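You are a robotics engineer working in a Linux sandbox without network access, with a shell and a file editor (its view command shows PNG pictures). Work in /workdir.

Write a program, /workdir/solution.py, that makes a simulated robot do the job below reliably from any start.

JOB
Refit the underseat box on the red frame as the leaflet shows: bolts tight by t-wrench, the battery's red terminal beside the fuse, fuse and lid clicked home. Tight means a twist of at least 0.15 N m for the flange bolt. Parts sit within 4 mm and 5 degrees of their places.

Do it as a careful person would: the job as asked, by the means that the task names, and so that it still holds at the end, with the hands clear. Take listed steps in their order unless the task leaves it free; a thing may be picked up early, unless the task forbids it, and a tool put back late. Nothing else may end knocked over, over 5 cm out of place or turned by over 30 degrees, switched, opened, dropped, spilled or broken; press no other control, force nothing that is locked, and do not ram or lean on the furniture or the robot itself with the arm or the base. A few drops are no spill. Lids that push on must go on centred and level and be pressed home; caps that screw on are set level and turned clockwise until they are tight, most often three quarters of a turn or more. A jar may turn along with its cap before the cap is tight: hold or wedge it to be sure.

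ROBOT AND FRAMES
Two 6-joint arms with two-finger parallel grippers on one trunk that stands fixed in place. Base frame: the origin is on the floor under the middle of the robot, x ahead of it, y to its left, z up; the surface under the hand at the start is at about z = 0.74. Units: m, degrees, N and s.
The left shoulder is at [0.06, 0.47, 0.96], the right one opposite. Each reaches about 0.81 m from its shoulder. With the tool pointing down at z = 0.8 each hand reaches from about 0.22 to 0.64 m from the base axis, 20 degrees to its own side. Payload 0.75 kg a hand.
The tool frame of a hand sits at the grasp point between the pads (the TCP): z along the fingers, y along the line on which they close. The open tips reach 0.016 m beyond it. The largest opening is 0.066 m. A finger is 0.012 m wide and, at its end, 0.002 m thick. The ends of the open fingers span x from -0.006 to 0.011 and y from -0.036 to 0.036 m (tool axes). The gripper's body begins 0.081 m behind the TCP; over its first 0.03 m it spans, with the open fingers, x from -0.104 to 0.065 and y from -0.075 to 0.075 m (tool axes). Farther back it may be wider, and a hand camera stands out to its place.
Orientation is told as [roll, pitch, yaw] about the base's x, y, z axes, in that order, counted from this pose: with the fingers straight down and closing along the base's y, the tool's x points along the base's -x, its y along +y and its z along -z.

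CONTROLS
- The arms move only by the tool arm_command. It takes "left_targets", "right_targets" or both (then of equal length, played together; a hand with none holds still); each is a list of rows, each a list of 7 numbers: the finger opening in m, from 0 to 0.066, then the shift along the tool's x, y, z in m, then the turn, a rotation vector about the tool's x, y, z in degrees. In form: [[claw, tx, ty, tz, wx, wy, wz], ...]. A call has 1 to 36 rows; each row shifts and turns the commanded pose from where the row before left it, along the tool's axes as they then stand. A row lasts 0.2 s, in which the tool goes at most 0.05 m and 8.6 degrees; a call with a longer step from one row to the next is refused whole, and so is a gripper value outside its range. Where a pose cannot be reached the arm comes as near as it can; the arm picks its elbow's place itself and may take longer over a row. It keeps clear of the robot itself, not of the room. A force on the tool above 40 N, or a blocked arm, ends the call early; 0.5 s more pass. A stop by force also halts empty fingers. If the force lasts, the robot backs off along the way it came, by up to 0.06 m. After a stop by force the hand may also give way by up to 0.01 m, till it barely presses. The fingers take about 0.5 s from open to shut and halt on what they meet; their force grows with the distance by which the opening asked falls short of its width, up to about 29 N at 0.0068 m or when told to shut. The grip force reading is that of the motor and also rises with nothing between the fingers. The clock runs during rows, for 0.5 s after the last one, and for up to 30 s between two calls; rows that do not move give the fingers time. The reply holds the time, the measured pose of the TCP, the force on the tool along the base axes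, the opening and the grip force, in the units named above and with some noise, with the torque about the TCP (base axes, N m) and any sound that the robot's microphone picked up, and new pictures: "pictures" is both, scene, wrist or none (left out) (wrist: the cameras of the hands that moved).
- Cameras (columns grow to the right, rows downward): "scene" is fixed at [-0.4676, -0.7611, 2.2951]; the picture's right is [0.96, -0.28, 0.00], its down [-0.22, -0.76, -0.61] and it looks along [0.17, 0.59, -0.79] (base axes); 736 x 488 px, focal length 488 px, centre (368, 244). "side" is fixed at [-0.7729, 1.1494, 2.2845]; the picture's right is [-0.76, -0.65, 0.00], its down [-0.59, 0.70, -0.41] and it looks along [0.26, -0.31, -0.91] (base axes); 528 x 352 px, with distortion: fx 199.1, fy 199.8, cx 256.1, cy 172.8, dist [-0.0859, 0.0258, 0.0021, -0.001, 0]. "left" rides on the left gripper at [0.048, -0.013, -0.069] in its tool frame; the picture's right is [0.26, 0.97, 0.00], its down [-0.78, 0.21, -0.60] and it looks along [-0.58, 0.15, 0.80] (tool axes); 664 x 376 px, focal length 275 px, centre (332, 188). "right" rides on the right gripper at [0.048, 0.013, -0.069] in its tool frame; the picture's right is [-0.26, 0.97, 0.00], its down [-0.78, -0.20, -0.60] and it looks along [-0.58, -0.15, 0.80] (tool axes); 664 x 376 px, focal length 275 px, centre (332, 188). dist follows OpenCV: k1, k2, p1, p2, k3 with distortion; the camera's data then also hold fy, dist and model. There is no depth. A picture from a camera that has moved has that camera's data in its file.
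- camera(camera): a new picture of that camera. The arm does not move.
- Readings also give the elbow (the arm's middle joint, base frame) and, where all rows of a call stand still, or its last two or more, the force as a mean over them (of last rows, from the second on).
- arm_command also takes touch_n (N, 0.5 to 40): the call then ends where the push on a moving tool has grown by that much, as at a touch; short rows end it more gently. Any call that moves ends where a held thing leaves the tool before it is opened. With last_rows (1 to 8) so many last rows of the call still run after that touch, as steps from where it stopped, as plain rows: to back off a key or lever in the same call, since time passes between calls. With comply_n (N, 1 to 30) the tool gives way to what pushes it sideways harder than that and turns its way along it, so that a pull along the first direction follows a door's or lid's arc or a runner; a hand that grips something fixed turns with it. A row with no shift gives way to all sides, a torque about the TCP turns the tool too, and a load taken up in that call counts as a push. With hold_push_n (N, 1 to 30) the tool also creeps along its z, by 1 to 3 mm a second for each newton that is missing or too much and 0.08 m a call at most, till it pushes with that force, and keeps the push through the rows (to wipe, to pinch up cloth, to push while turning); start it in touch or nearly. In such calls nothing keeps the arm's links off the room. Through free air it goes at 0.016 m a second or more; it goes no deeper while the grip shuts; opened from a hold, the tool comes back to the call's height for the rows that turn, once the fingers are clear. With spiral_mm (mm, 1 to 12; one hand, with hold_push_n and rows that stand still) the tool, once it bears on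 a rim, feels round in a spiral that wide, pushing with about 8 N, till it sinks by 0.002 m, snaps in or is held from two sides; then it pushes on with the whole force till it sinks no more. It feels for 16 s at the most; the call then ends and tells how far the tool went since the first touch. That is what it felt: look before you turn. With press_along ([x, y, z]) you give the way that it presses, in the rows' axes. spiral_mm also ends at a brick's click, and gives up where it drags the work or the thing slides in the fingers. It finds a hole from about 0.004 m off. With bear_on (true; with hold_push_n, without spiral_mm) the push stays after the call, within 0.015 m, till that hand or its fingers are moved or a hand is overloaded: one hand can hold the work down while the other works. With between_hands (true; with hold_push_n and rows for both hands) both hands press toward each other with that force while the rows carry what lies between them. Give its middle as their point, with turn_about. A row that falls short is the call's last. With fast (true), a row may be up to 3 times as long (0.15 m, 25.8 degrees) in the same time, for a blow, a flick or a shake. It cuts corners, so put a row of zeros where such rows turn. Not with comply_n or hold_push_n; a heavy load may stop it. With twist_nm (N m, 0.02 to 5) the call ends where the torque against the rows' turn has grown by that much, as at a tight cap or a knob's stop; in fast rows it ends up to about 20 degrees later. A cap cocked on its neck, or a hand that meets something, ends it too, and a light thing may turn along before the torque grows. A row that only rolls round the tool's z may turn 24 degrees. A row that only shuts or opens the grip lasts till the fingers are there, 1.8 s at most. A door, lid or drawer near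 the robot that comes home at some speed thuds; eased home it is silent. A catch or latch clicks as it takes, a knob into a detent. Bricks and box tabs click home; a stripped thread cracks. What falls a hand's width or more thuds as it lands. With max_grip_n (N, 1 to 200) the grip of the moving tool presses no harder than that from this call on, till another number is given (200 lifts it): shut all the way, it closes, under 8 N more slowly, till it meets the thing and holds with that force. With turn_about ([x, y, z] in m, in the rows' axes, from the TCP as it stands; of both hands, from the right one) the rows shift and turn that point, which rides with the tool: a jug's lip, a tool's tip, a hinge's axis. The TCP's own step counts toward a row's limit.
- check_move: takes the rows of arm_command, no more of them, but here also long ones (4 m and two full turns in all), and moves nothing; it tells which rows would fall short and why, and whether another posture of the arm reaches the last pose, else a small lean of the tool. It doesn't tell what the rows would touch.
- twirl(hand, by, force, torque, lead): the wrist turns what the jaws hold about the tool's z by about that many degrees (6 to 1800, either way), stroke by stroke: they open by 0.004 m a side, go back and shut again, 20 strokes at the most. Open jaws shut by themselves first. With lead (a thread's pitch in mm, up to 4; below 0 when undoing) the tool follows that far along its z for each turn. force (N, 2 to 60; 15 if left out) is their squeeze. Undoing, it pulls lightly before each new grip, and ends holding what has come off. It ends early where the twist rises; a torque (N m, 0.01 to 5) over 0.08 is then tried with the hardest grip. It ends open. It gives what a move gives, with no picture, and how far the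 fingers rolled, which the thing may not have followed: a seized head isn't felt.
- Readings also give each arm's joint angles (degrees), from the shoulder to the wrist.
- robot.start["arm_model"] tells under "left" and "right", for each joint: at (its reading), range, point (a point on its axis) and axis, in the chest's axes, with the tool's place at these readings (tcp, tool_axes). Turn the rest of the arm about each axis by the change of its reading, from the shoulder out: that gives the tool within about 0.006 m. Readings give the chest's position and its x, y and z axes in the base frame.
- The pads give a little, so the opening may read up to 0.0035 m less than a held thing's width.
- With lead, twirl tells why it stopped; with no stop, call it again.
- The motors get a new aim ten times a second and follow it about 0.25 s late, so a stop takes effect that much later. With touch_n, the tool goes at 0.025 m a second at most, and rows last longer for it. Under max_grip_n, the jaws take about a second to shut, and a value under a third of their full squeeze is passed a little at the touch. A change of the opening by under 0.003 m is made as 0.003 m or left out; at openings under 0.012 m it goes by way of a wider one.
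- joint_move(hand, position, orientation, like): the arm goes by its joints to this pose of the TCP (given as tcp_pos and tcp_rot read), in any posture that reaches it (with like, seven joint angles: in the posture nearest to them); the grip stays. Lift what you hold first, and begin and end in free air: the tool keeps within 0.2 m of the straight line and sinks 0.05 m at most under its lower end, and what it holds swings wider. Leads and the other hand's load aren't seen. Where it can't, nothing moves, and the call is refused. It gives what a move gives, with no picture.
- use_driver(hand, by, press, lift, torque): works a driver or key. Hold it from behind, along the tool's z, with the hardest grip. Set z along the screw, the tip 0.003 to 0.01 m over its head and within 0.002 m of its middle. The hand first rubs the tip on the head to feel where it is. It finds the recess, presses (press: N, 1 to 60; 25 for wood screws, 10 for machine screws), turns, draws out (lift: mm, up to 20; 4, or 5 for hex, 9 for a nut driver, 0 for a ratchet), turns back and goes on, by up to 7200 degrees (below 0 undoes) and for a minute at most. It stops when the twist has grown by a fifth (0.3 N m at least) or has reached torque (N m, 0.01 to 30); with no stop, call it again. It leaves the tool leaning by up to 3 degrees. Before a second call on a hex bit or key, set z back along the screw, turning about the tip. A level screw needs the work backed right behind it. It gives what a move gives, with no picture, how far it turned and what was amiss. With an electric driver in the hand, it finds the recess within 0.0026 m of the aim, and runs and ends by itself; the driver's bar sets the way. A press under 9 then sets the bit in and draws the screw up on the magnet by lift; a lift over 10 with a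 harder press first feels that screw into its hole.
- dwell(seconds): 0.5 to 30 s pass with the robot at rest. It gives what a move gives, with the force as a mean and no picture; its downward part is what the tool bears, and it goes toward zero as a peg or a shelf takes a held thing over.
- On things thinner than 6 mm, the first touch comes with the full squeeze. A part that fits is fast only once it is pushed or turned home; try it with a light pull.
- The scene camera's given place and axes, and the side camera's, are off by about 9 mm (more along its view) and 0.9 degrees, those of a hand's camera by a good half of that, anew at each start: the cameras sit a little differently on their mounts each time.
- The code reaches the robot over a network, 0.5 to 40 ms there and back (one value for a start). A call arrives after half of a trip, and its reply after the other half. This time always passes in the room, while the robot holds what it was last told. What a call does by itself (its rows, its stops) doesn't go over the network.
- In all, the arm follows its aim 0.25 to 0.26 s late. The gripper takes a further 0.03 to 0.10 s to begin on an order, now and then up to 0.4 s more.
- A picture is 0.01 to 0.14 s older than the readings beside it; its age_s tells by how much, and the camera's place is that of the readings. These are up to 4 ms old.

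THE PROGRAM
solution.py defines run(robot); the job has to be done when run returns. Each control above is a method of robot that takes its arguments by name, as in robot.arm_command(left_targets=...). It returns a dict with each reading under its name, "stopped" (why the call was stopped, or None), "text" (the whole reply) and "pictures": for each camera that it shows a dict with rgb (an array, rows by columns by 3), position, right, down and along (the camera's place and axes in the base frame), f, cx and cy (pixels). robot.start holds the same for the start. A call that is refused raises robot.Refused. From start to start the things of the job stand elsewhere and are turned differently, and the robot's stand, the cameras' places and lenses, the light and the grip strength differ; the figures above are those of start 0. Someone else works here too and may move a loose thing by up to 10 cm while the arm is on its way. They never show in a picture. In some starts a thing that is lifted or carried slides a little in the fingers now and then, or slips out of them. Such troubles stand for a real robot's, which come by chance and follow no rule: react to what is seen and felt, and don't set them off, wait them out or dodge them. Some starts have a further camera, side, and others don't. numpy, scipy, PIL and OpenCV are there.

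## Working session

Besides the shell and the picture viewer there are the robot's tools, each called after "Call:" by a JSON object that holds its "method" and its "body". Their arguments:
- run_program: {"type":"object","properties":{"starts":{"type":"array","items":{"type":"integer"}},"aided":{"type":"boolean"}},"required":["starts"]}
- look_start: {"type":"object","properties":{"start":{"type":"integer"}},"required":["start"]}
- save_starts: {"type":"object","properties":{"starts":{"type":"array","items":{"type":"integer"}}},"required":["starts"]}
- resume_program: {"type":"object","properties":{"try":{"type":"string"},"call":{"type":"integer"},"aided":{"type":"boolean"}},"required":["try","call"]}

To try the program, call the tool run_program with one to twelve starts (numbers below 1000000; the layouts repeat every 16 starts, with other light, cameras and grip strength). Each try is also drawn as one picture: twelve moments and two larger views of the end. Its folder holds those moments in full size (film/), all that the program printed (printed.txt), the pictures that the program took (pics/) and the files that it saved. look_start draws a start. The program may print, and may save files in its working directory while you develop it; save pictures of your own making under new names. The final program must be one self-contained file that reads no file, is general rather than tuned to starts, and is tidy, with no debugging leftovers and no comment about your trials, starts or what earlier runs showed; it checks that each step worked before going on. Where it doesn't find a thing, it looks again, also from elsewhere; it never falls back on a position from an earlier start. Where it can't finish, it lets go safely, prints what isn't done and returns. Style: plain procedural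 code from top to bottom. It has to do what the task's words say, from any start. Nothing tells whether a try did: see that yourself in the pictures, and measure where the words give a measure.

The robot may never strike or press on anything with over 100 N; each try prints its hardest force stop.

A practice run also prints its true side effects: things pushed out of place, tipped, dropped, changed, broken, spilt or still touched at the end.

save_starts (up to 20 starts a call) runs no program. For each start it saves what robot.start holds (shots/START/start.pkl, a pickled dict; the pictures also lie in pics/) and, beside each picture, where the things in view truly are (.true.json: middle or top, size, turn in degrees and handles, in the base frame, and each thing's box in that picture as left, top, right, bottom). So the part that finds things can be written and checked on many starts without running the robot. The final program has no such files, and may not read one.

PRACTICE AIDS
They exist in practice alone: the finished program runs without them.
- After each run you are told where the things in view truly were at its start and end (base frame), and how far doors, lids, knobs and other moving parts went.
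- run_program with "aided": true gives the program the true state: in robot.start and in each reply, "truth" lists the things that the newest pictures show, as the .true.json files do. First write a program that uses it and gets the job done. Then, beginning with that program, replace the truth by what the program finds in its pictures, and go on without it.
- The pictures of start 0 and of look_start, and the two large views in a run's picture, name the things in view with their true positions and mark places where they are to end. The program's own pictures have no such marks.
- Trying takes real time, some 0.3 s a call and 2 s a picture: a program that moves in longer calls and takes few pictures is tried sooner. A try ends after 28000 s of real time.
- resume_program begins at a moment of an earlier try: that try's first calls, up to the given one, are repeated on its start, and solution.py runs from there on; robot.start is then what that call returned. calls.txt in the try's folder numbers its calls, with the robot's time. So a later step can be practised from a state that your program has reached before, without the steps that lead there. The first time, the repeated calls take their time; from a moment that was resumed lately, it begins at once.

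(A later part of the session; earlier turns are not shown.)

```bash
cd /workdir; cat src/p1.py src/p2.py
```

```text
"""Refit the underseat box on the red frame: box, four bolts, battery, fuse, lid."""
from itertools import combinations, product

import cv2
import numpy as np
import scipy.sparse as sparse
from scipy.sparse.csgraph import connected_components, dijkstra
from scipy.spatial.distance import cdist
from scipy.spatial.transform import Rotation

MM = 0.001
X, Y, Z = np.eye(3)
HANDS = ('left', 'right')
OTHER = {'left': 'right', 'right': 'left'}
SIDE = {'left': 1, 'right': -1}
RANDOM = np.random.default_rng(0)

NOW = {}      # the robot, its last readings and the height of the table
ARM = {}      # for each hand: its calibration, its last order and what it holds
PLACE = {}    # for each thing: its pose
WORLD = {}    # for each thing: the blocks that the arms have to keep clear of


class Failed(Exception):
    """A step could not be done."""


# ---------------------------------------------------------------- geometry

def unit(v):
    return np.asarray(v, float) / np.linalg.norm(v, axis=-1, keepdims=True)


def rot(axis, degrees):
    return Rotation.from_rotvec(np.asarray(axis, float) * np.radians(degrees)).as_matrix()


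def rz(degrees):
    c, s = np.cos(np.radians(degrees)), np.sin(np.radians(degrees))
    return np.array([[c, -s, 0], [s, c, 0], [0, 0, 1]])


def ry(degrees):
    c, s = np.cos(np.radians(degrees)), np.sin(np.radians(degrees))
    return np.array([[c, 0, s], [0, 1, 0], [-s, 0, c]])


def rvec(R):
    return np.degrees(Rotation.from_matrix(R).as_rotvec())


def pose(R, p=(0, 0, 0)):
    T = np.eye(4)
    T[:3, :3], T[:3, 3] = R, p
    return T


def shift(p):
    return pose(np.eye(3), p)


def up(height):
    return shift(Z * height)


def about(point, R):
    return shift(point) @ pose(R) @ shift(-np.asarray(point))


def inv(T):
    return pose(T[:3, :3].T, -T[:3, :3].T @ T[:3, 3])


def at(T, points):
    return np.asarray(points, float) @ T[:3, :3].T + T[:3, 3]


def twist(v):
    """The pose for a shift in mm and a rotation vector in degrees."""
    return pose(rot(v[3:], 1), np.asarray(v[:3]) * MM)


def apart(A, B):
    return np.linalg.norm(A[:3, 3] - B[:3, 3])


def angle(A, B):
    cosine = (np.sum(A[:3, :3] * B[:3, :3]) - 1) / 2
    return np.degrees(np.arccos(np.clip(cosine, -1, 1)))


def between(A, B, t):
    R = rot(rvec(B[:3, :3] @ A[:3, :3].T), t) @ A[:3, :3]
    return pose(R, A[:3, 3] + t * (B - A)[:3, 3])


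def bearing(v):
    return np.degrees(np.arctan2(v[1], v[0]))


def slant(v):
    """The angle between a direction and the vertical."""
    return np.degrees(np.arctan2(np.hypot(v[0], v[1]), v[2]))


def wrap(degrees, period=360):
    return (np.asarray(degrees) + period / 2) % period - period / 2


def level(T):
    return pose(rz(bearing(T[:3, 0])), T[:3, 3])


# -------------------------------------------------------------- kinematics

DOWN = np.diag([-1.0, 1, -1])
SHOULDER = {h: np.array([0.06, 0.47 * SIDE[h], 0.96]) for h in HANDS}
JOINT_SIGN = {'left': np.array([-1.0, 1, 1, -1, 1, -1]), 'right': np.ones(6)}
UPPER_ARM, FOREARM, HAND = np.array([0.0595, 0, 0.3]), 0.3, 0.1998
LOWEST = np.array([-175, -104, 2, -175, -105, -175])
HIGHEST = np.array([175, 70, 178, 175, 126, 175])
STIFFNESS = np.array([300, 250, 250, 65, 110, 10])
PAD = np.array([2.7, 0, 12]) * MM    # middle of the fingertips' pads in the tool frame
MOUNT = {h: pose(Rotation.from_matrix([[0.2565 * s, -0.7752, -0.5772], [0.9666, 0.2057 * s, 0.1532 * s],
                                       [0, -0.5972, 0.8021]]).as_matrix(), [0.0477, -0.0127 * s, -0.0697])
         for h, s in SIDE.items()}    # each hand's camera in its tool frame, by design


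def pointing(azimuth, tilt, roll=0):
    """The tool leaning from straight down toward an azimuth; with no roll its camera is low."""
    return rz(azimuth) @ ry(-tilt) @ DOWN @ rz(roll)


def chain(h, q):
    """The joints' axes, a point on each of them, and the pose of the tool."""
    R1 = rz(q[0])
    R2 = R1 @ ry(q[1])
    R3 = R2 @ ry(q[2])
    R4 = R3 @ rz(q[3])
    R5 = R4 @ ry(q[4])
    elbow = SHOULDER[h] + R2 @ UPPER_ARM
    wrist = elbow + R3[:, 2] * FOREARM
    axes = np.array([Z, R1[:, 1], R2[:, 1], R3[:, 2], R4[:, 1], R5[:, 2]])
    points = np.array([SHOULDER[h], SHOULDER[h], elbow, wrist, wrist, wrist])
    return axes, points, pose(R5 @ rz(q[5]), wrist + R5[:, 2] * HAND)


def fk(h, q):
    return chain(h, q)[2]


def ik(h, T, near, margin):
    """The joint angles nearest to `near` that reach T, or None."""
    w = T[:3, 3] - T[:3, 2] * HAND - SHOULDER[h]
    upper, crank = np.linalg.norm(UPPER_ARM), slant(UPPER_ARM)
    cosine = (w @ w - upper ** 2 - FOREARM ** 2) / (2 * upper * FOREARM)
    if abs(cosine) > 1 - max(margin, 0) * 0.006:
        return None
    bend = np.arccos(cosine)
    lead = np.degrees(np.arctan2(FOREARM * np.sin(bend), upper + FOREARM * cosine))
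    arm = [bearing(w), slant(w) - lead - crank, np.degrees(bend) + crank]
    M = (rz(arm[0]) @ ry(arm[1] + arm[2])).T @ T[:3, :3]
    a, b, c = bearing(M[:, 2]), slant(M[:, 2]), bearing([-M[2, 0], M[2, 1]])
    both = [np.array(arm + [a, b, c]), np.array(arm + [wrap(a + 180), -b, wrap(c + 180)])]
    fit = [q for q in both if np.all(q > LOWEST + margin) and np.all(q < HIGHEST - margin)]
    return min(fit, key=lambda q: np.abs(q - near).sum(), default=None)


def read_pose(h):
    R = Rotation.from_euler('xyz', NOW['read'][h + '_tcp_rot'], degrees=True).as_matrix()
    return pose(R @ DOWN, NOW['read'][h + '_tcp_pos'])


def joints(h):
    """The joint angles as read, made finer by the reading of the tool's pose."""
    q = np.delete(NOW['read'][h + '_joint angles'], 2) * JOINT_SIGN[h]
    fine = ik(h, read_pose(h), q, -10)
    return fine if fine is not None and np.abs(fine - q).max() < 0.15 else q


def opening(h):
    return NOW['read'][h + '_finger_gap']


def tool_at(h, q):
    """Where the tool truly is at these joint readings."""
    return ARM[h]['base'] @ fk(h, q + ARM[h]['offsets'])


def here(h):
    return tool_at(h, joints(h))


def goal(h):
    return tool_at(h, ARM[h]['q'])


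def solve(h, T, near=None, margin=3):
    """The joint readings at which the tool truly is at T, or None."""
    q = ik(h, inv(ARM[h]['base']) @ T, ARM[h]['q'] if near is None else near, margin)
    return None if q is None else q - ARM[h]['offsets']


def arc(h, q0, q1, step=0.035, turn=7):
    """Even steps of the joints from q0 to q1."""
    Ts = [fk(h, q) for q in np.linspace(q0, q1, 7)]
    longest = max(max(apart(A, B) / step, angle(A, B) / turn) for A, B in zip(Ts, Ts[1:]))
    return list(np.linspace(q0, q1, int(6 * longest) + 2)[1:])


def trace(h, q0, poses):
    """The joint angles along some poses of the tool, or None if one can't be reached."""
    qs = [q0]
    for T in poses:
        q = solve(h, T, qs[-1], 1.5)
        if q is None or np.abs(q - qs[-1]).max() > 35:
            return None
        qs.append(q)
    return qs[1:]


def straight(h, q0, B, step=0.02, turn=6):
    A = tool_at(h, q0)
    n = int(max(apart(A, B) / step, angle(A, B) / turn)) + 1
    return trace(h, q0, [between(A, B, (i + 1) / n) for i in range(n)])


# ------------------------------------------------- driving the soft joints

def call(control, **arguments):
    reply = getattr(NOW['robot'], control)(**arguments)
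    if 'left_tcp_pos' in reply:
        NOW['read'] = reply
    return reply


def torques(h, q, force, point):
    """The joint torques from a force on a point that is given in the tool frame."""
    axes, points, T = chain(h, q)
    return np.cross(axes, at(T, point) - points) @ force


def aim(h, q, way=0, force=None):
    """The aim that holds the joints at q against gravity, and against friction on their way."""
    axes, points, T = chain(h, q)
    shoulder, elbow, wrist = points[1:4]
    links = ((0.8, 0.3 * shoulder + 0.7 * elbow, 2), (0.35, 0.65 * elbow + 0.35 * wrist, 3),
             (0.45, 0.15 * elbow + 0.85 * wrist, 4), (0.85, wrist + 0.07 * T[:3, 2], 6))
    own = np.zeros(6)
    for mass, centre, n in links:
        own[:n] -= 9.81 * mass * np.cross(axes[:n], centre - points[:n])[:, 2]
    load = torques(h, q, -9.81 * ARM[h]['mass'] * Z, ARM[h]['centre'])
    push = 0 if force is None else torques(h, q, force, ARM[h]['contact'])
    sag = own * [0, 0.125, 0.15, 0.5, 0.3, 0] + np.degrees((load - push) / STIFFNESS)
    friction = [0.13, 0.19, 0.12, 0.22, 0.25, 0.11] + np.abs(own + load) * [0, 0.08, 0.083, 0.12, 0, 0]
    return q - sag + friction * way


def send(h, aims, gap=None, **options):
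    """Play a list of joint aims as rows; `gap` is one opening, or one for each aim."""
    arm, rows = ARM[h], []
    gaps = np.broadcast_to(arm['gap'] if gap is None else gap, len(aims))
    for q, claw in zip(aims, gaps):
        A, B = fk(h, arm['aim']), fk(h, q)
        n = int(max(apart(A, B) / 0.04, angle(A, B) / 7.5)) + 1
        for step in np.linspace(arm['aim'], q, n + 1)[1:]:
            B = fk(h, step)
            D, A = inv(A) @ B, B
            rows.append([float(x) for x in (claw, *D[:3, 3], *rvec(D[:3, :3]))])
        arm['aim'], arm['gap'] = q, claw
    for i in range(0, len(rows), 36):
        reply = call('arm_command', **{h + '_targets': rows[i:i + 36]}, **options)
        if reply['stopped']:
            resync(h)
            return False
    return True


def resync(h):
    """Order the pose in which the arm is, so that the running sum of the rows is known again."""
    arm = ARM[h]
    arm['q'] = joints(h)
    arm['aim'] = aim(h, arm['q'])
    T = fk(h, arm['aim'])
    turn = Rotation.from_matrix(T[:3, :3] @ DOWN).as_euler('xyz', degrees=True)
    like = np.insert(arm['q'] * JOINT_SIGN[h], 2, 0)
    call('joint_move', hand=h, position=T[:3, 3].tolist(), orientation=turn.tolist(), like=like.tolist())


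def follow(h, qs, gap=None, force=None, **options):
    """Lead the joints through qs, taking up their friction on the way and easing off at the end."""
    last, way, aims = joints(h), np.zeros(6), []
    for q in qs:
        moves = np.abs(q - last) > 0.03
        way, last = np.where(moves, np.sign(q - last), way), np.where(moves, q, last)
        aims.append(aim(h, q, 0.85 * way, force))
    ARM[h]['q'] = qs[-1]
    return send(h, aims + [aims[-1], aim(h, qs[-1], 0, force)], gap, **options)


def learn(h, gain=0.2):
    """The sum of the rows drifts: after a move in free air, correct it by where the arm came to rest."""
    ARM[h]['aim'] = ARM[h]['aim'] + gain * np.clip(joints(h) - ARM[h]['q'], -2, 2)


def line(h, T, gap=None, step=0.02, turn=6, **options):
    qs = straight(h, ARM[h]['q'], T, step, turn)
    if qs is None:
        raise Failed('a straight move is out of reach')
    return follow(h, qs, gap, **options)


def grip(h, gap, rows=2, **options):
    send(h, [ARM[h]['aim']] * rows, gap, **options)
    return opening(h)


def settle(h, T, point=PAD, tolerance=0.0005, lever=0.012, tries=8):
    """Bring the tool to T by small pushes on a few joints at a time. What counts is the place of
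    `point`, its height less than the rest, and the turn as it shows on an arm of length `lever`."""
    weight, boost = np.array([1, 1, 0.5]), np.full(6, 0.7)
    scatter = np.array([0.2, 0.35, 0.3, 0.2, 0.2, 0.1]) * MM
    for attempt in range(tries + 1):
        q = joints(h)
        now = tool_at(h, q)
        error = np.r_[(at(T, point) - at(now, point)) * weight, lever * np.radians(rvec((T @ inv(now))[:3, :3]))]
        if np.linalg.norm(error) < tolerance or attempt == tries:
            break
        J = np.radians(np.r_[[torques(h, q, row, point) for row in np.diag(weight)], lever * chain(h, q)[0].T])
        plans = []
        for some in (list(c) for n in range(1, 6) for c in combinations(range(6), n)):
            dq = np.zeros(6)
            dq[some] = np.linalg.solve(J[:, some].T @ J[:, some] + 1e-7 * np.eye(len(some)), J[:, some].T @ error)
            plans.append((np.sum((error - J @ dq) ** 2) + 1e-7 * dq @ dq + np.sum(scatter[some] ** 2), dq))
        dq = min(plans, key=lambda plan: plan[0])[1]
        ARM[h]['q'] = q + dq
        send(h, [aim(h, q + dq, np.sign(dq) * boost)] * 2 + [aim(h, q + dq)])
        done = np.divide(joints(h) - q, dq, out=np.ones(6), where=dq != 0)
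        boost += 0.12 * (done < 0.5) - 0.1 * (done > 1.5)
        learn(h, 0.3)
    ARM[h]['q'] = q
    return np.linalg.norm(error) < tolerance


def hold(h, points=(), mass=0, centre=PAD, contact=PAD):
    """Note what a hand holds: its outline, mass, centre and bearing point, in the tool frame."""
    ARM[h].update(held=np.reshape(points, (-1, 3)), mass=mass, centre=centre, contact=contact)


def begin(robot):
    NOW.update(robot=robot, read=robot.start, table=0.74)
    WORLD.clear()
    for h in HANDS:
        ARM[h] = dict(gap=0.066, base=np.eye(4), offsets=np.zeros(6), mount=MOUNT[h], thing=None)
        hold(h)
        resync(h)
```

```bash
cd /workdir; cat src/p3.py src/p4.py src/p5.py
```

```text
# ------------------------------------------------------------ keeping clear

def block(T, xs, ys, zs):
    """The six faces of a block that spans these ranges (mm) in the frame T."""
    normals = np.r_[T[:3, :3].T, -T[:3, :3].T]
    reach = np.array([xs[1], ys[1], zs[1], -xs[0], -ys[0], -zs[0]]) * MM
    return np.c_[normals, reach + normals @ T[:3, 3]]


def lattice(xs, ys, zs, spacing=20):
    """Points that fill a block with these ranges (mm)."""
    rows = [np.linspace(a, b, int(np.ceil((b - a) / spacing)) + 1) for a, b in (xs, ys, zs)]
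    return np.array(list(product(*rows))) * MM


def finger_outline(depths):
    """Points round one finger at these depths behind its tip (mm); y counts from its pad."""
    points = []
    for d in depths:
        back = np.interp(d, [0, 16, 66, 76, 97], [-2, -7, -29, -29, -22])
        front = np.interp(d, [0, 16, 46, 64, 97], [7.5, 11, 18, 28, 22])
        thick = np.interp(d, [0, 16, 56, 97], [2, 8.5, 25, 26])
        points += product((back, (back + front) / 2, front), (0, thick), [16 - d])
    return np.array(points) * MM


FINGER = finger_outline([0, 4, 8, 13, 19, 26, 35, 45, 56, 66, 80, 95])
GRIPPER = np.r_[lattice((-32, 25), (-75, 75), (-100, -81)), lattice((-104, -80), (-25, 25), (-130, -98)),
                lattice((-70, -50), (-25, 25), (-135, -108)), lattice((43, 65), (-25, 25), (-88, -68))]


def links(h, q):
    """Balls that cover the arm from the shoulder to the back of the gripper."""
    _, points, T = chain(h, q + ARM[h]['offsets'])
    stations = points[1], points[2], points[3], at(T, -0.115 * Z)
    return at(ARM[h]['base'], np.concatenate([np.linspace(a, b, n + 1)[1:]
                                              for a, b, n in zip(stations, stations[1:], (6, 10, 3))]))


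def hand_points(gap):
    finger = FINGER + Y * gap / 2
    return np.r_[finger, finger * [1, -1, 1], GRIPPER]


def distances(points, skip=()):
    """How far each point is from the nearest thing."""
    result = np.full(len(points), 1.0) if 'table' in skip else points[:, 2] - NOW['table']
    faces = [b for name, blocks in WORLD.items() if name not in skip for b in blocks]
    if faces:
        faces = np.transpose(faces, (1, 0, 2))
        heights = faces[..., :3] @ points.T - faces[..., 3:]
        result = np.minimum(result, heights.max(0).min(0))
    return result


def clearance(h, q, gap=None, skip=(), tips=0.0):
    """The room that arm, hand and load have at q; the fingertips may come closer by `tips`."""
    T, balls = tool_at(h, q), links(h, q)
    local = np.r_[hand_points(ARM[h]['gap'] if gap is None else gap),
                  ARM[h]['held'][:0 if 'load' in skip else None]]
    points = np.r_[at(T, local), balls]
    allowance = np.r_[tips * np.clip((local[:, 2] + 0.05) / 0.04, 0, 1), np.full(len(balls), -0.037)]
    room = np.min(distances(points, skip) + allowance)
    if 'other arm' not in skip:
        g = OTHER[h]
        others = np.r_[links(g, ARM[g]['q'])[6:], at(goal(g), hand_points(ARM[g]['gap'])[::5])]
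        if np.linalg.norm(others - T[:3, 3], axis=1).min() < 0.4:
            gaps = np.linalg.norm(points[::3, None] - others, axis=2) + np.minimum(allowance[::3, None], 0)
            room = min(room, gaps[:, :13].min() - 0.045, gaps[:, 13:].min() - 0.02)
    return room


def least_room(h, qs, gap=None, skip=(), tips=0.0):
    return -1 if qs is None else min(clearance(h, q, gap, skip, tips) for q in qs)


def parked(h):
    return np.array([-5 * SIDE[h], -35, 115, 0, 85, 0.0])


def route(h, q1, gap=None, margin=0.015):
    """A way for the joints to q1 that keeps clear of everything, or None."""
    q0 = ARM[h]['q']
    gap = max(ARM[h]['gap'], gap or 0)
    nodes = [q0, q1, parked(h)]
    for q in (q0, q1):
        T = tool_at(h, q)
        for rise, back in product((0, 0.04, 0.1, 0.18), (0, 0.05, 0.12)):
            nodes.append(solve(h, up(rise) @ T @ up(-back), q) if rise or back else None)
        nodes += [np.r_[q[0], parked(h)[1:3], q[3:]], np.r_[q[0], parked(h)[1:5], q[5]]]
    nodes += list((q0 + q1) / 2 + RANDOM.normal(0, 1, (30, 6)) * [15, 15, 15, 25, 25, 25] - [0, 15, 0, 0, 0, 0])
    nodes = np.array([q for q in nodes if q is not None and np.all((q > LOWEST) & (q < HIGHEST))])
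    cost = np.linalg.norm((nodes[:, None] - nodes) * [1, 1, 1, 0.4, 0.4, 0.2], axis=2) + 10
    rooms, checked = {}, {}
    while True:
        length, before = dijkstra(sparse.csr_matrix(cost), indices=1, return_predecessors=True)
        if np.isinf(length[0]):
            return None
        i, way = 0, []
        while i != 1:
            j = before[i]
            for k in {i, j} - set(rooms):
                rooms[k] = clearance(h, nodes[k], gap)
            if j > 1 and rooms[j] < margin:
                cost[j], cost[:, j] = 0, 0
                break
            if (i, j) not in checked:
                need = min(margin, rooms[i] - MM, rooms[j] - MM)
                checked[i, j] = all(clearance(h, q, gap) > need for q in arc(h, nodes[i], nodes[j], 0.02, 7))
            if not checked[i, j]:
                cost[i, j] = cost[j, i] = 0
                break
            way += arc(h, nodes[i], nodes[j]) + [nodes[j]] * int(j != 1)
            i = j
        else:
            return way


def travel(h, q, gap=None):
    way = route(h, q, gap)
    if way is None:
        raise Failed('there is no free way for the %s arm' % h)
    if not follow(h, way, gap):
        raise Failed('the %s arm was stopped on its way' % h)
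    learn(h)


def park(h):
    if np.abs(ARM[h]['q'] - parked(h)).max() > 2:
        travel(h, parked(h))


# ------------------------------------------------------------------ seeing

FOCAL, WIDTH, HEIGHT = 275.4, 664, 376
LENS = np.array([[FOCAL, 0, 331.5], [0, FOCAL, 187.5], [0, 0, 1]])


def project(camera, points):
    p = (np.asarray(points) - camera[:3, 3]) @ camera[:3, :3] @ LENS.T
    return p[..., :2] / np.maximum(p[..., 2:], 0.005)


def rays(camera, pixels):
    return unit(np.c_[pixels, np.ones(len(pixels))] @ np.linalg.inv(LENS).T @ camera[:3, :3].T)


def on_plane(camera, pixels, z):
    d = rays(camera, pixels)
    return camera[:3, 3] + d * ((z - camera[2, 3]) / np.minimum(d[:, 2:], -0.05))


def free_pixels(h, gap, grow=1.5):
    """The part of a hand's picture that its own fingers leave free."""
    mask = np.ones((HEIGHT, WIDTH), np.uint8)
    for side, depths in product((1, -1), ([0, 16, 46], [46, 56, 66, 75])):
        finger = (finger_outline(depths) + Y * gap / 2) * [1, side, 1]
        grown = (finger[:, None] + lattice(*[(-grow, grow)] * 3)).reshape(-1, 3)
        pixels = np.clip(project(ARM[h]['mount'], grown), -3000, 3000).astype(np.int32)
        cv2.fillConvexPoly(mask, cv2.convexHull(pixels), 0)
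    mask[:3] = mask[-3:] = mask[:, :3] = mask[:, -3:] = 0
    return mask


def place_view(view):
    h = view['hand']
    view['tool'] = tool_at(h, view['q'])
    view['camera'] = view['tool'] @ ARM[h]['mount']
    view['free'] = free_pixels(h, view['gap'])
    return view


def snap(h):
    picture = call('camera', camera=h)['pictures'][h]
    return place_view(dict(hand=h, rgb=picture['rgb'], q=joints(h), gap=opening(h)))


def hidden(eye, points, solids):
    """Which points lie behind one of these convex solids."""
    result = np.zeros(len(points), bool)
    way = unit(eye - points)
    far = np.linalg.norm(eye - points, axis=1)
    for faces in solids:
        rate = way @ faces[:, :3].T
        depth = faces[:, 3] - 0.15 * MM - points @ faces[:, :3].T
        t = depth / np.where(np.abs(rate) < 1e-9, 1e-9, rate)
        enter = np.where(rate < 0, t, 0).max(1)
        leave = np.minimum(np.where(rate >= 0, t, 9).min(1), far)
        result |= np.maximum(enter, 0) < leave
    return result


def look_pose(h, target, distance, tilt, azimuth, spin=0, row=130):
    """The tool's pose that shows a target between the open fingers, the camera leaning by `tilt`."""
    mount = ARM[h]['mount']
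    sight = rays(mount, [[332 + 8 * SIDE[h], row]])[0]
    R = pointing(azimuth, tilt, spin) @ rot(unit(np.cross(sight, Z)), slant(sight))
    return pose(R, target - R @ (mount[:3, 3] + sight * distance))


def look(h, target, distance=0.15, count=1, tilts=(0, 15, 30, 45), skip=()):
    """Pictures of a place from as many different sides as asked for and as can be reached."""
    target = np.asarray(target, float)
    radial = bearing(target - SHOULDER[h])
    solids = [b for name, blocks in WORLD.items() if name not in skip for b in blocks]
    options = []
    for far, tilt, turn, spin in product((1, 1.25, 1.6, 2.1), tilts, range(-180, 180, 30), (0, -50, 50, 180)):
        T = look_pose(h, target, distance * far, tilt, radial + turn, spin - turn * (spin == 180) + 0)
        q = solve(h, T, parked(h), 8)
        if q is not None and abs(q[3]) < 120:
            options.append((far, q, at(T, ARM[h]['mount'][:3, 3])))
    views, eyes = [], []
    while len(views) < count and options:
        def cost(option):
            far, q, eye = option
            alike = sum(max(0, 0.55 - np.linalg.norm(unit(eye - target) - unit(e - target))) for e in eyes)
            return far + 4 * alike + 0.002 * np.abs(q - ARM[h]['q']).sum() + 0.004 * slant(eye - target)
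        options.sort(key=cost)
        while options:
            _, q, eye = options.pop(0)
            if clearance(h, q, 0.066) > 0.015 and not hidden(eye, target[None], solids)[0]:
                way = route(h, q, 0.066)
                if way is not None and follow(h, way, 0.066):
                    learn(h)
                    views.append(snap(h))
                    eyes.append(eye)
                    break
    return views


# Things are known by their edges. A shape is made of prisms and of flat markings, all in mm.

def ring(radius, corners=20, x=0, y=0):
    a = np.arange(corners) * 2 * np.pi / corners
    return np.c_[x + radius * np.cos(a), y + radius * np.sin(a)]


def rectangle(xs, ys):
    return np.array([(xs[0], ys[0]), (xs[1], ys[0]), (xs[1], ys[1]), (xs[0], ys[1])], float)


def prism(outline, z0, z1, smooth=False):
    """The edges and faces of an upright prism whose outline runs anticlockwise."""
    a = np.c_[outline, np.zeros(len(outline))]
    b = np.roll(a, -1, 0)
    normals = unit(np.cross(b - a, Z))
    edges = []
    for i, n in enumerate(normals):
        edges += [(a[i] + Z * z1, b[i] + Z * z1, n, Z, True), (a[i] + Z * z0, b[i] + Z * z0, n, -Z, True),
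                  (a[i] + Z * z0, a[i] + Z * z1, n, normals[i - 1], not smooth)]
    faces = np.r_[np.c_[normals, np.sum(normals * a, 1) * MM], [[0, 0, 1, z1 * MM], [0, 0, -1, -z0 * MM]]]
    return edges, [faces]


def rod(a, b, radius):
    """A round bar from a to b."""
    way = np.subtract(b, a)
    R = rz(bearing(way)) @ ry(slant(way))
    edges, (faces,) = prism(ring(radius, 24), 0, np.linalg.norm(way), True)
    normals = faces[:, :3] @ R.T
    return ([(R @ p + a, R @ q + a, R @ n1, R @ n2, crease) for p, q, n1, n2, crease in edges],
            [np.c_[normals, faces[:, 3] + normals @ a * MM]])


def marking(outline, z, closed=True):
    a = np.c_[outline, np.full(len(outline), z)]
    return [(p, q, Z, Z, True) for p, q in zip(a, np.roll(a, -1, 0) if closed else a[1:])], []


def shape(spacing, *parts):
    """Sample the edges of some parts about every `spacing` mm."""
    rows = []
    for a, b, n1, n2, crease in (edge for edges, _ in parts for edge in edges):
        length = np.linalg.norm(b - a)
        n = max(1, round(length / spacing))
        rows += [((a + (b - a) * (i + 0.5) / n) * MM, unit(b - a), n1, n2, crease, length / n) for i in range(n)]
    names = 'points', 'along', 'face1', 'face2', 'crease', 'length'
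    return dict(zip(names, map(np.array, zip(*rows))), solids=[s for _, solids in parts for s in solids])


def gradients(view, blur):
    """The structure tensor of a picture, spread over `blur` pixels."""
    if ('tensor', 0) not in view:
        image = cv2.GaussianBlur(np.log(view['rgb'].astype(np.float32) + 25), (0, 0), 0.6)
        gx, gy = (cv2.Scharr(image, -1, *order) / 32 for order in ((1, 0), (0, 1)))
        view['tensor', 0] = np.dstack([(gx * gx).mean(2), (gx * gy).mean(2), (gy * gy).mean(2)])
    if ('tensor', blur) not in view:
        size = np.sqrt(view['tensor', 0][..., :1] + view['tensor', 0][..., 2:]) + 0.02
        view['tensor', blur] = cv2.GaussianBlur(view['tensor', 0] * (0.05 / size) ** 1.5, (0, 0), blur)
    return view['tensor', blur]


def seen_edges(view, model, T, solids=()):
    """The edge samples that a view shows of a shape at T: points, normals in the picture, weights."""
    camera = view['camera']
    eye = at(inv(T), camera[:3, 3])
    front1, front2 = (np.sum((eye - model['points']) * model[f], 1) > 0 for f in ('face1', 'face2'))
    k = np.flatnonzero(np.where(model['crease'], front1 | front2, front1 ^ front2))
    k = k[~hidden(eye, model['points'][k], model['solids'])]
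    points = at(T, model['points'][k])
    pixels = project(camera, points)
    along = project(camera, points + model['along'][k] @ T[:3, :3].T * 0.1 * MM) - pixels + 1e-9
    u, v = np.clip(pixels, 0, [WIDTH - 1, HEIGHT - 1]).astype(int).T
    shown = (view['free'][v, u] > 0) & ~hidden(camera[:3, 3], points, solids)
    weight = model['length'][k] * np.minimum(np.linalg.norm(along, axis=1) * 10, 2.5)
    return points[shown], unit(along[shown] @ [[0, 1], [-1, 0]]), weight[shown]


def edge_scores(views, model, T, changes, blur=0, solids=()):
    """How well the pictures' edges bear out a shape at T after each of some changes (mm, degrees)."""
    turns = Rotation.from_rotvec(np.radians(changes[:, 3:])).as_matrix()
    total, weights = np.zeros(len(changes)), 1e-9
    for view in views:
        points, n, weight = seen_edges(view, model, T, solids)
        if len(points):
            moved = (points - T[:3, 3]) @ turns.transpose(0, 2, 1) + T[:3, 3] + changes[:, None, :3] * MM
            pixels = project(view['camera'], moved).astype(np.float32)
            J = cv2.remap(gradients(view, blur), pixels, None, cv2.INTER_LINEAR)
            across = J[..., 0] * n[:, 0] ** 2 + 2 * J[..., 1] * n[:, 0] * n[:, 1] + J[..., 2] * n[:, 1] ** 2
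            a, b = (np.sqrt(np.maximum(x, 0)) for x in (across, J[..., 0] + J[..., 2] - across))
            total += (a / (a + 0.05) - b / (b + 0.05)) @ weight
            weights += weight.sum()
    return total / weights, weights


def refine(views, model, T, spread, blurs=(2, 2, 1, 1, 0, 0, 0, 0), solids=(), pull=0.002):
    """The pose near T that fits the pictures best, and its score; `spread` is its doubt (mm, degrees)."""
    spread = np.array(spread, float)
    root, moved = np.diag(spread), np.zeros(6)
    for blur in blurs:
        changes = RANDOM.normal(0, 1, (300, 6)) @ root
        changes[0] = 0
        scores = edge_scores(views, model, T, changes, blur, solids)[0]
        scores -= pull * np.sum(((moved + changes) / np.maximum(spread, 1e-9)) ** 2, 1)
        best = changes[np.argsort(-scores)[:20]]
        step = best[:10].mean(0)
        moved += step
        T = pose(rot(step[3:], 1) @ T[:3, :3], T[:3, 3] + step[:3] * MM)
        root = np.linalg.qr(np.r_[(best - step) / np.sqrt(14), 0.3 * root], mode='r')
    return T, edge_scores(views, model, T, np.zeros((1, 6)), 0, solids)[0][0]


# -------------------------------------------------- the things, in millimetres

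def mirrored(half):
    """The outline of a thing whose half at positive y is given from its low x to its high x."""
    return np.array([(x, -y) for x, y in half] + list(half)[::-1], float)


def both(part):
    return [part(1), part(-1)]


HOLES = np.array([(-181.7, -50), (-181.7, 50), (181.7, -85), (181.7, 85)])
PLATES = ((-199, -165), (-79, 79)), ((165, 199), (-114, 114))
PLATE_TOP, BOX_RISE, COLLAR_TOP = 118.8, 14, 110
FRAME = shape(8, *[prism(rectangle(*plate), 112, PLATE_TOP) for plate in PLATES],
              *both(lambda s: rod((-175, 78 * s, 100), (-10, 110 * s, 100), 9)),
              *both(lambda s: rod((-10, 110 * s, 100), (128, 123 * s, 100), 9)),
              *both(lambda s: rod((186, 119 * s, 10), (186, 119 * s, 100), 9)),
              *both(lambda s: rod((-188, 78 * s, 10), (-188, 78 * s, 100), 9)),
              *[marking(ring(3, 12, *hole), PLATE_TOP) for hole in HOLES])

RIM = mirrored([(-163.5, 52), (-159.4, 69.5), (-136, 78.4), (0.6, 101.6), (143, 115.6), (158, 109), (164.5, 93)])
SOCKET = np.array([-70.8, -51.9, 73.6])
BOX = shape(5, marking(RIM, 109.4), marking(rectangle((-58, -53.5), (-86, 86)), 99.5),
            marking(rectangle((-161.5, -152.6), (-45, 45)), 99.5),
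            marking([(-166, 65), (-196.5, 65), (-196.5, -65), (-166, -65)], 109.4, False),
            marking([(166, 100), (196.5, 100), (196.5, -100), (166, -100)], 109.4, False),
            marking(rectangle((-11.2, 11.2), (-14.3, 14.3)) + SOCKET[:2], SOCKET[2]),
            marking(rectangle((-8.6, 8.6), (-11.6, 11.6)) + SOCKET[:2], SOCKET[2]),
            *[marking(ring(r, 16, *hole), COLLAR_TOP) for hole in HOLES for r in (3.7, 8.9)])
BATTERY = shape(4, prism(rectangle((-19, 19), (-56, 56)), 0, 85),
                marking(rectangle((-17, 7), (-55, -32.5)), 86.7), marking(rectangle((-17, 7), (32.5, 55)), 86.7))
LID_EDGE = mirrored([(-53.2, 52), (-48.5, 65), (-33.3, 71.8), (53, 86.2)])
LID = shape(4, marking(LID_EDGE, 3), marking(rectangle((-42.7, 4), (-35.5, 35.5)), 3.3),
            marking([(-30.5, -35.5), (-30.5, 35.5)], 3.3, False), prism(rectangle((16, 26), (-25.5, 25.5)), 3, 15))
FUSE = shape(1.5, prism(rectangle((-7, 7), (-10, 10)), 0, 22), prism(rectangle((-7.8, 7.8), (-10.6, 10.6)), 22, 34))
BOLT = shape(1.5, prism(ring(5.77, 6), 1.3, 9), prism(ring(7, 24), 0, 1.3, True), prism(ring(2.5, 16), -10, 0, True))
BOLT_END = shape(1.5, prism(ring(7, 24), 0, 1.3, True), prism(ring(2.5, 16), -10, 0, True))
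WRENCH = shape(4, prism(ring(8.2, 24), 0, 29, True), prism(ring(4.5, 24), 29, 155, True),
               rod((-90, 0, 159.5), (90, 0, 159.5), 4.5))


def frame_blocks(T):
    tubes = [block(T @ pose(rz(turn * s), [0, 0.111 * s, 0]), xs, (-10, 10), (90, 110))
             for s in (1, -1) for turn, xs in ((11, (-200, 0)), (4.5, (0, 195)))]
    legs = [block(T @ shift(np.array([x, y * s, 0]) * MM), (-9, 9), (-9, 9), (0, 110))
            for s in (1, -1) for x, y in ((186, 119), (-188, 78))]
    plates = [block(T, *plate, (90, PLATE_TOP)) for plate in PLATES]
    return tubes + legs + plates + [block(T, (-205, 205), (-135, 135), (0, 10))]


def box_blocks(T):
    walls = []
    for a, b in zip(RIM, np.roll(RIM, -1, 0)):
        wall = T @ pose(rz(bearing(b - a)) @ rot(X, 4.5), np.r_[a, 109.4] * MM)
        walls.append(block(wall, (0, np.linalg.norm(b - a)), (0, 4), (-109.7, 0)))
    return walls + [block(T, (-197, -163), (-65, 65), (104, 110)), block(T, (164, 197), (-100, 100), (104, 110)),
                    block(T, (-58, -53.5), (-88, 88), (0, 99.5)), block(T, (-162, -152.6), (-45, 45), (90, 99.5)),
                    block(T, (-82, -58), (-66.2, -37.6), (0, SOCKET[2])), block(T, (-155, 155), (-70, 70), (0, 4.4))]


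def battery_blocks(T):
    return [block(T, (-19.5, 19.5), (-56.5, 56.5), (0, 85))] + both(
        lambda s: block(T @ shift(Y * 0.044 * s), (-11, 1), (-6, 6), (0, 94)))


def lid_blocks(T):
    return [block(T, (-53, 53), (-86, 86), (0, 3)), block(T, (16, 26), (-26, 26), (0, 19))]


def fuse_blocks(T):
    return [block(T, (-7.8, 7.8), (-10.6, 10.6), (0, 34))]


def bolt_blocks(T):
    return [block(T, (-7, 7), (-7, 7), (0, 9)), block(T, (-2.5, 2.5), (-2.5, 2.5), (-10, 0))]
```

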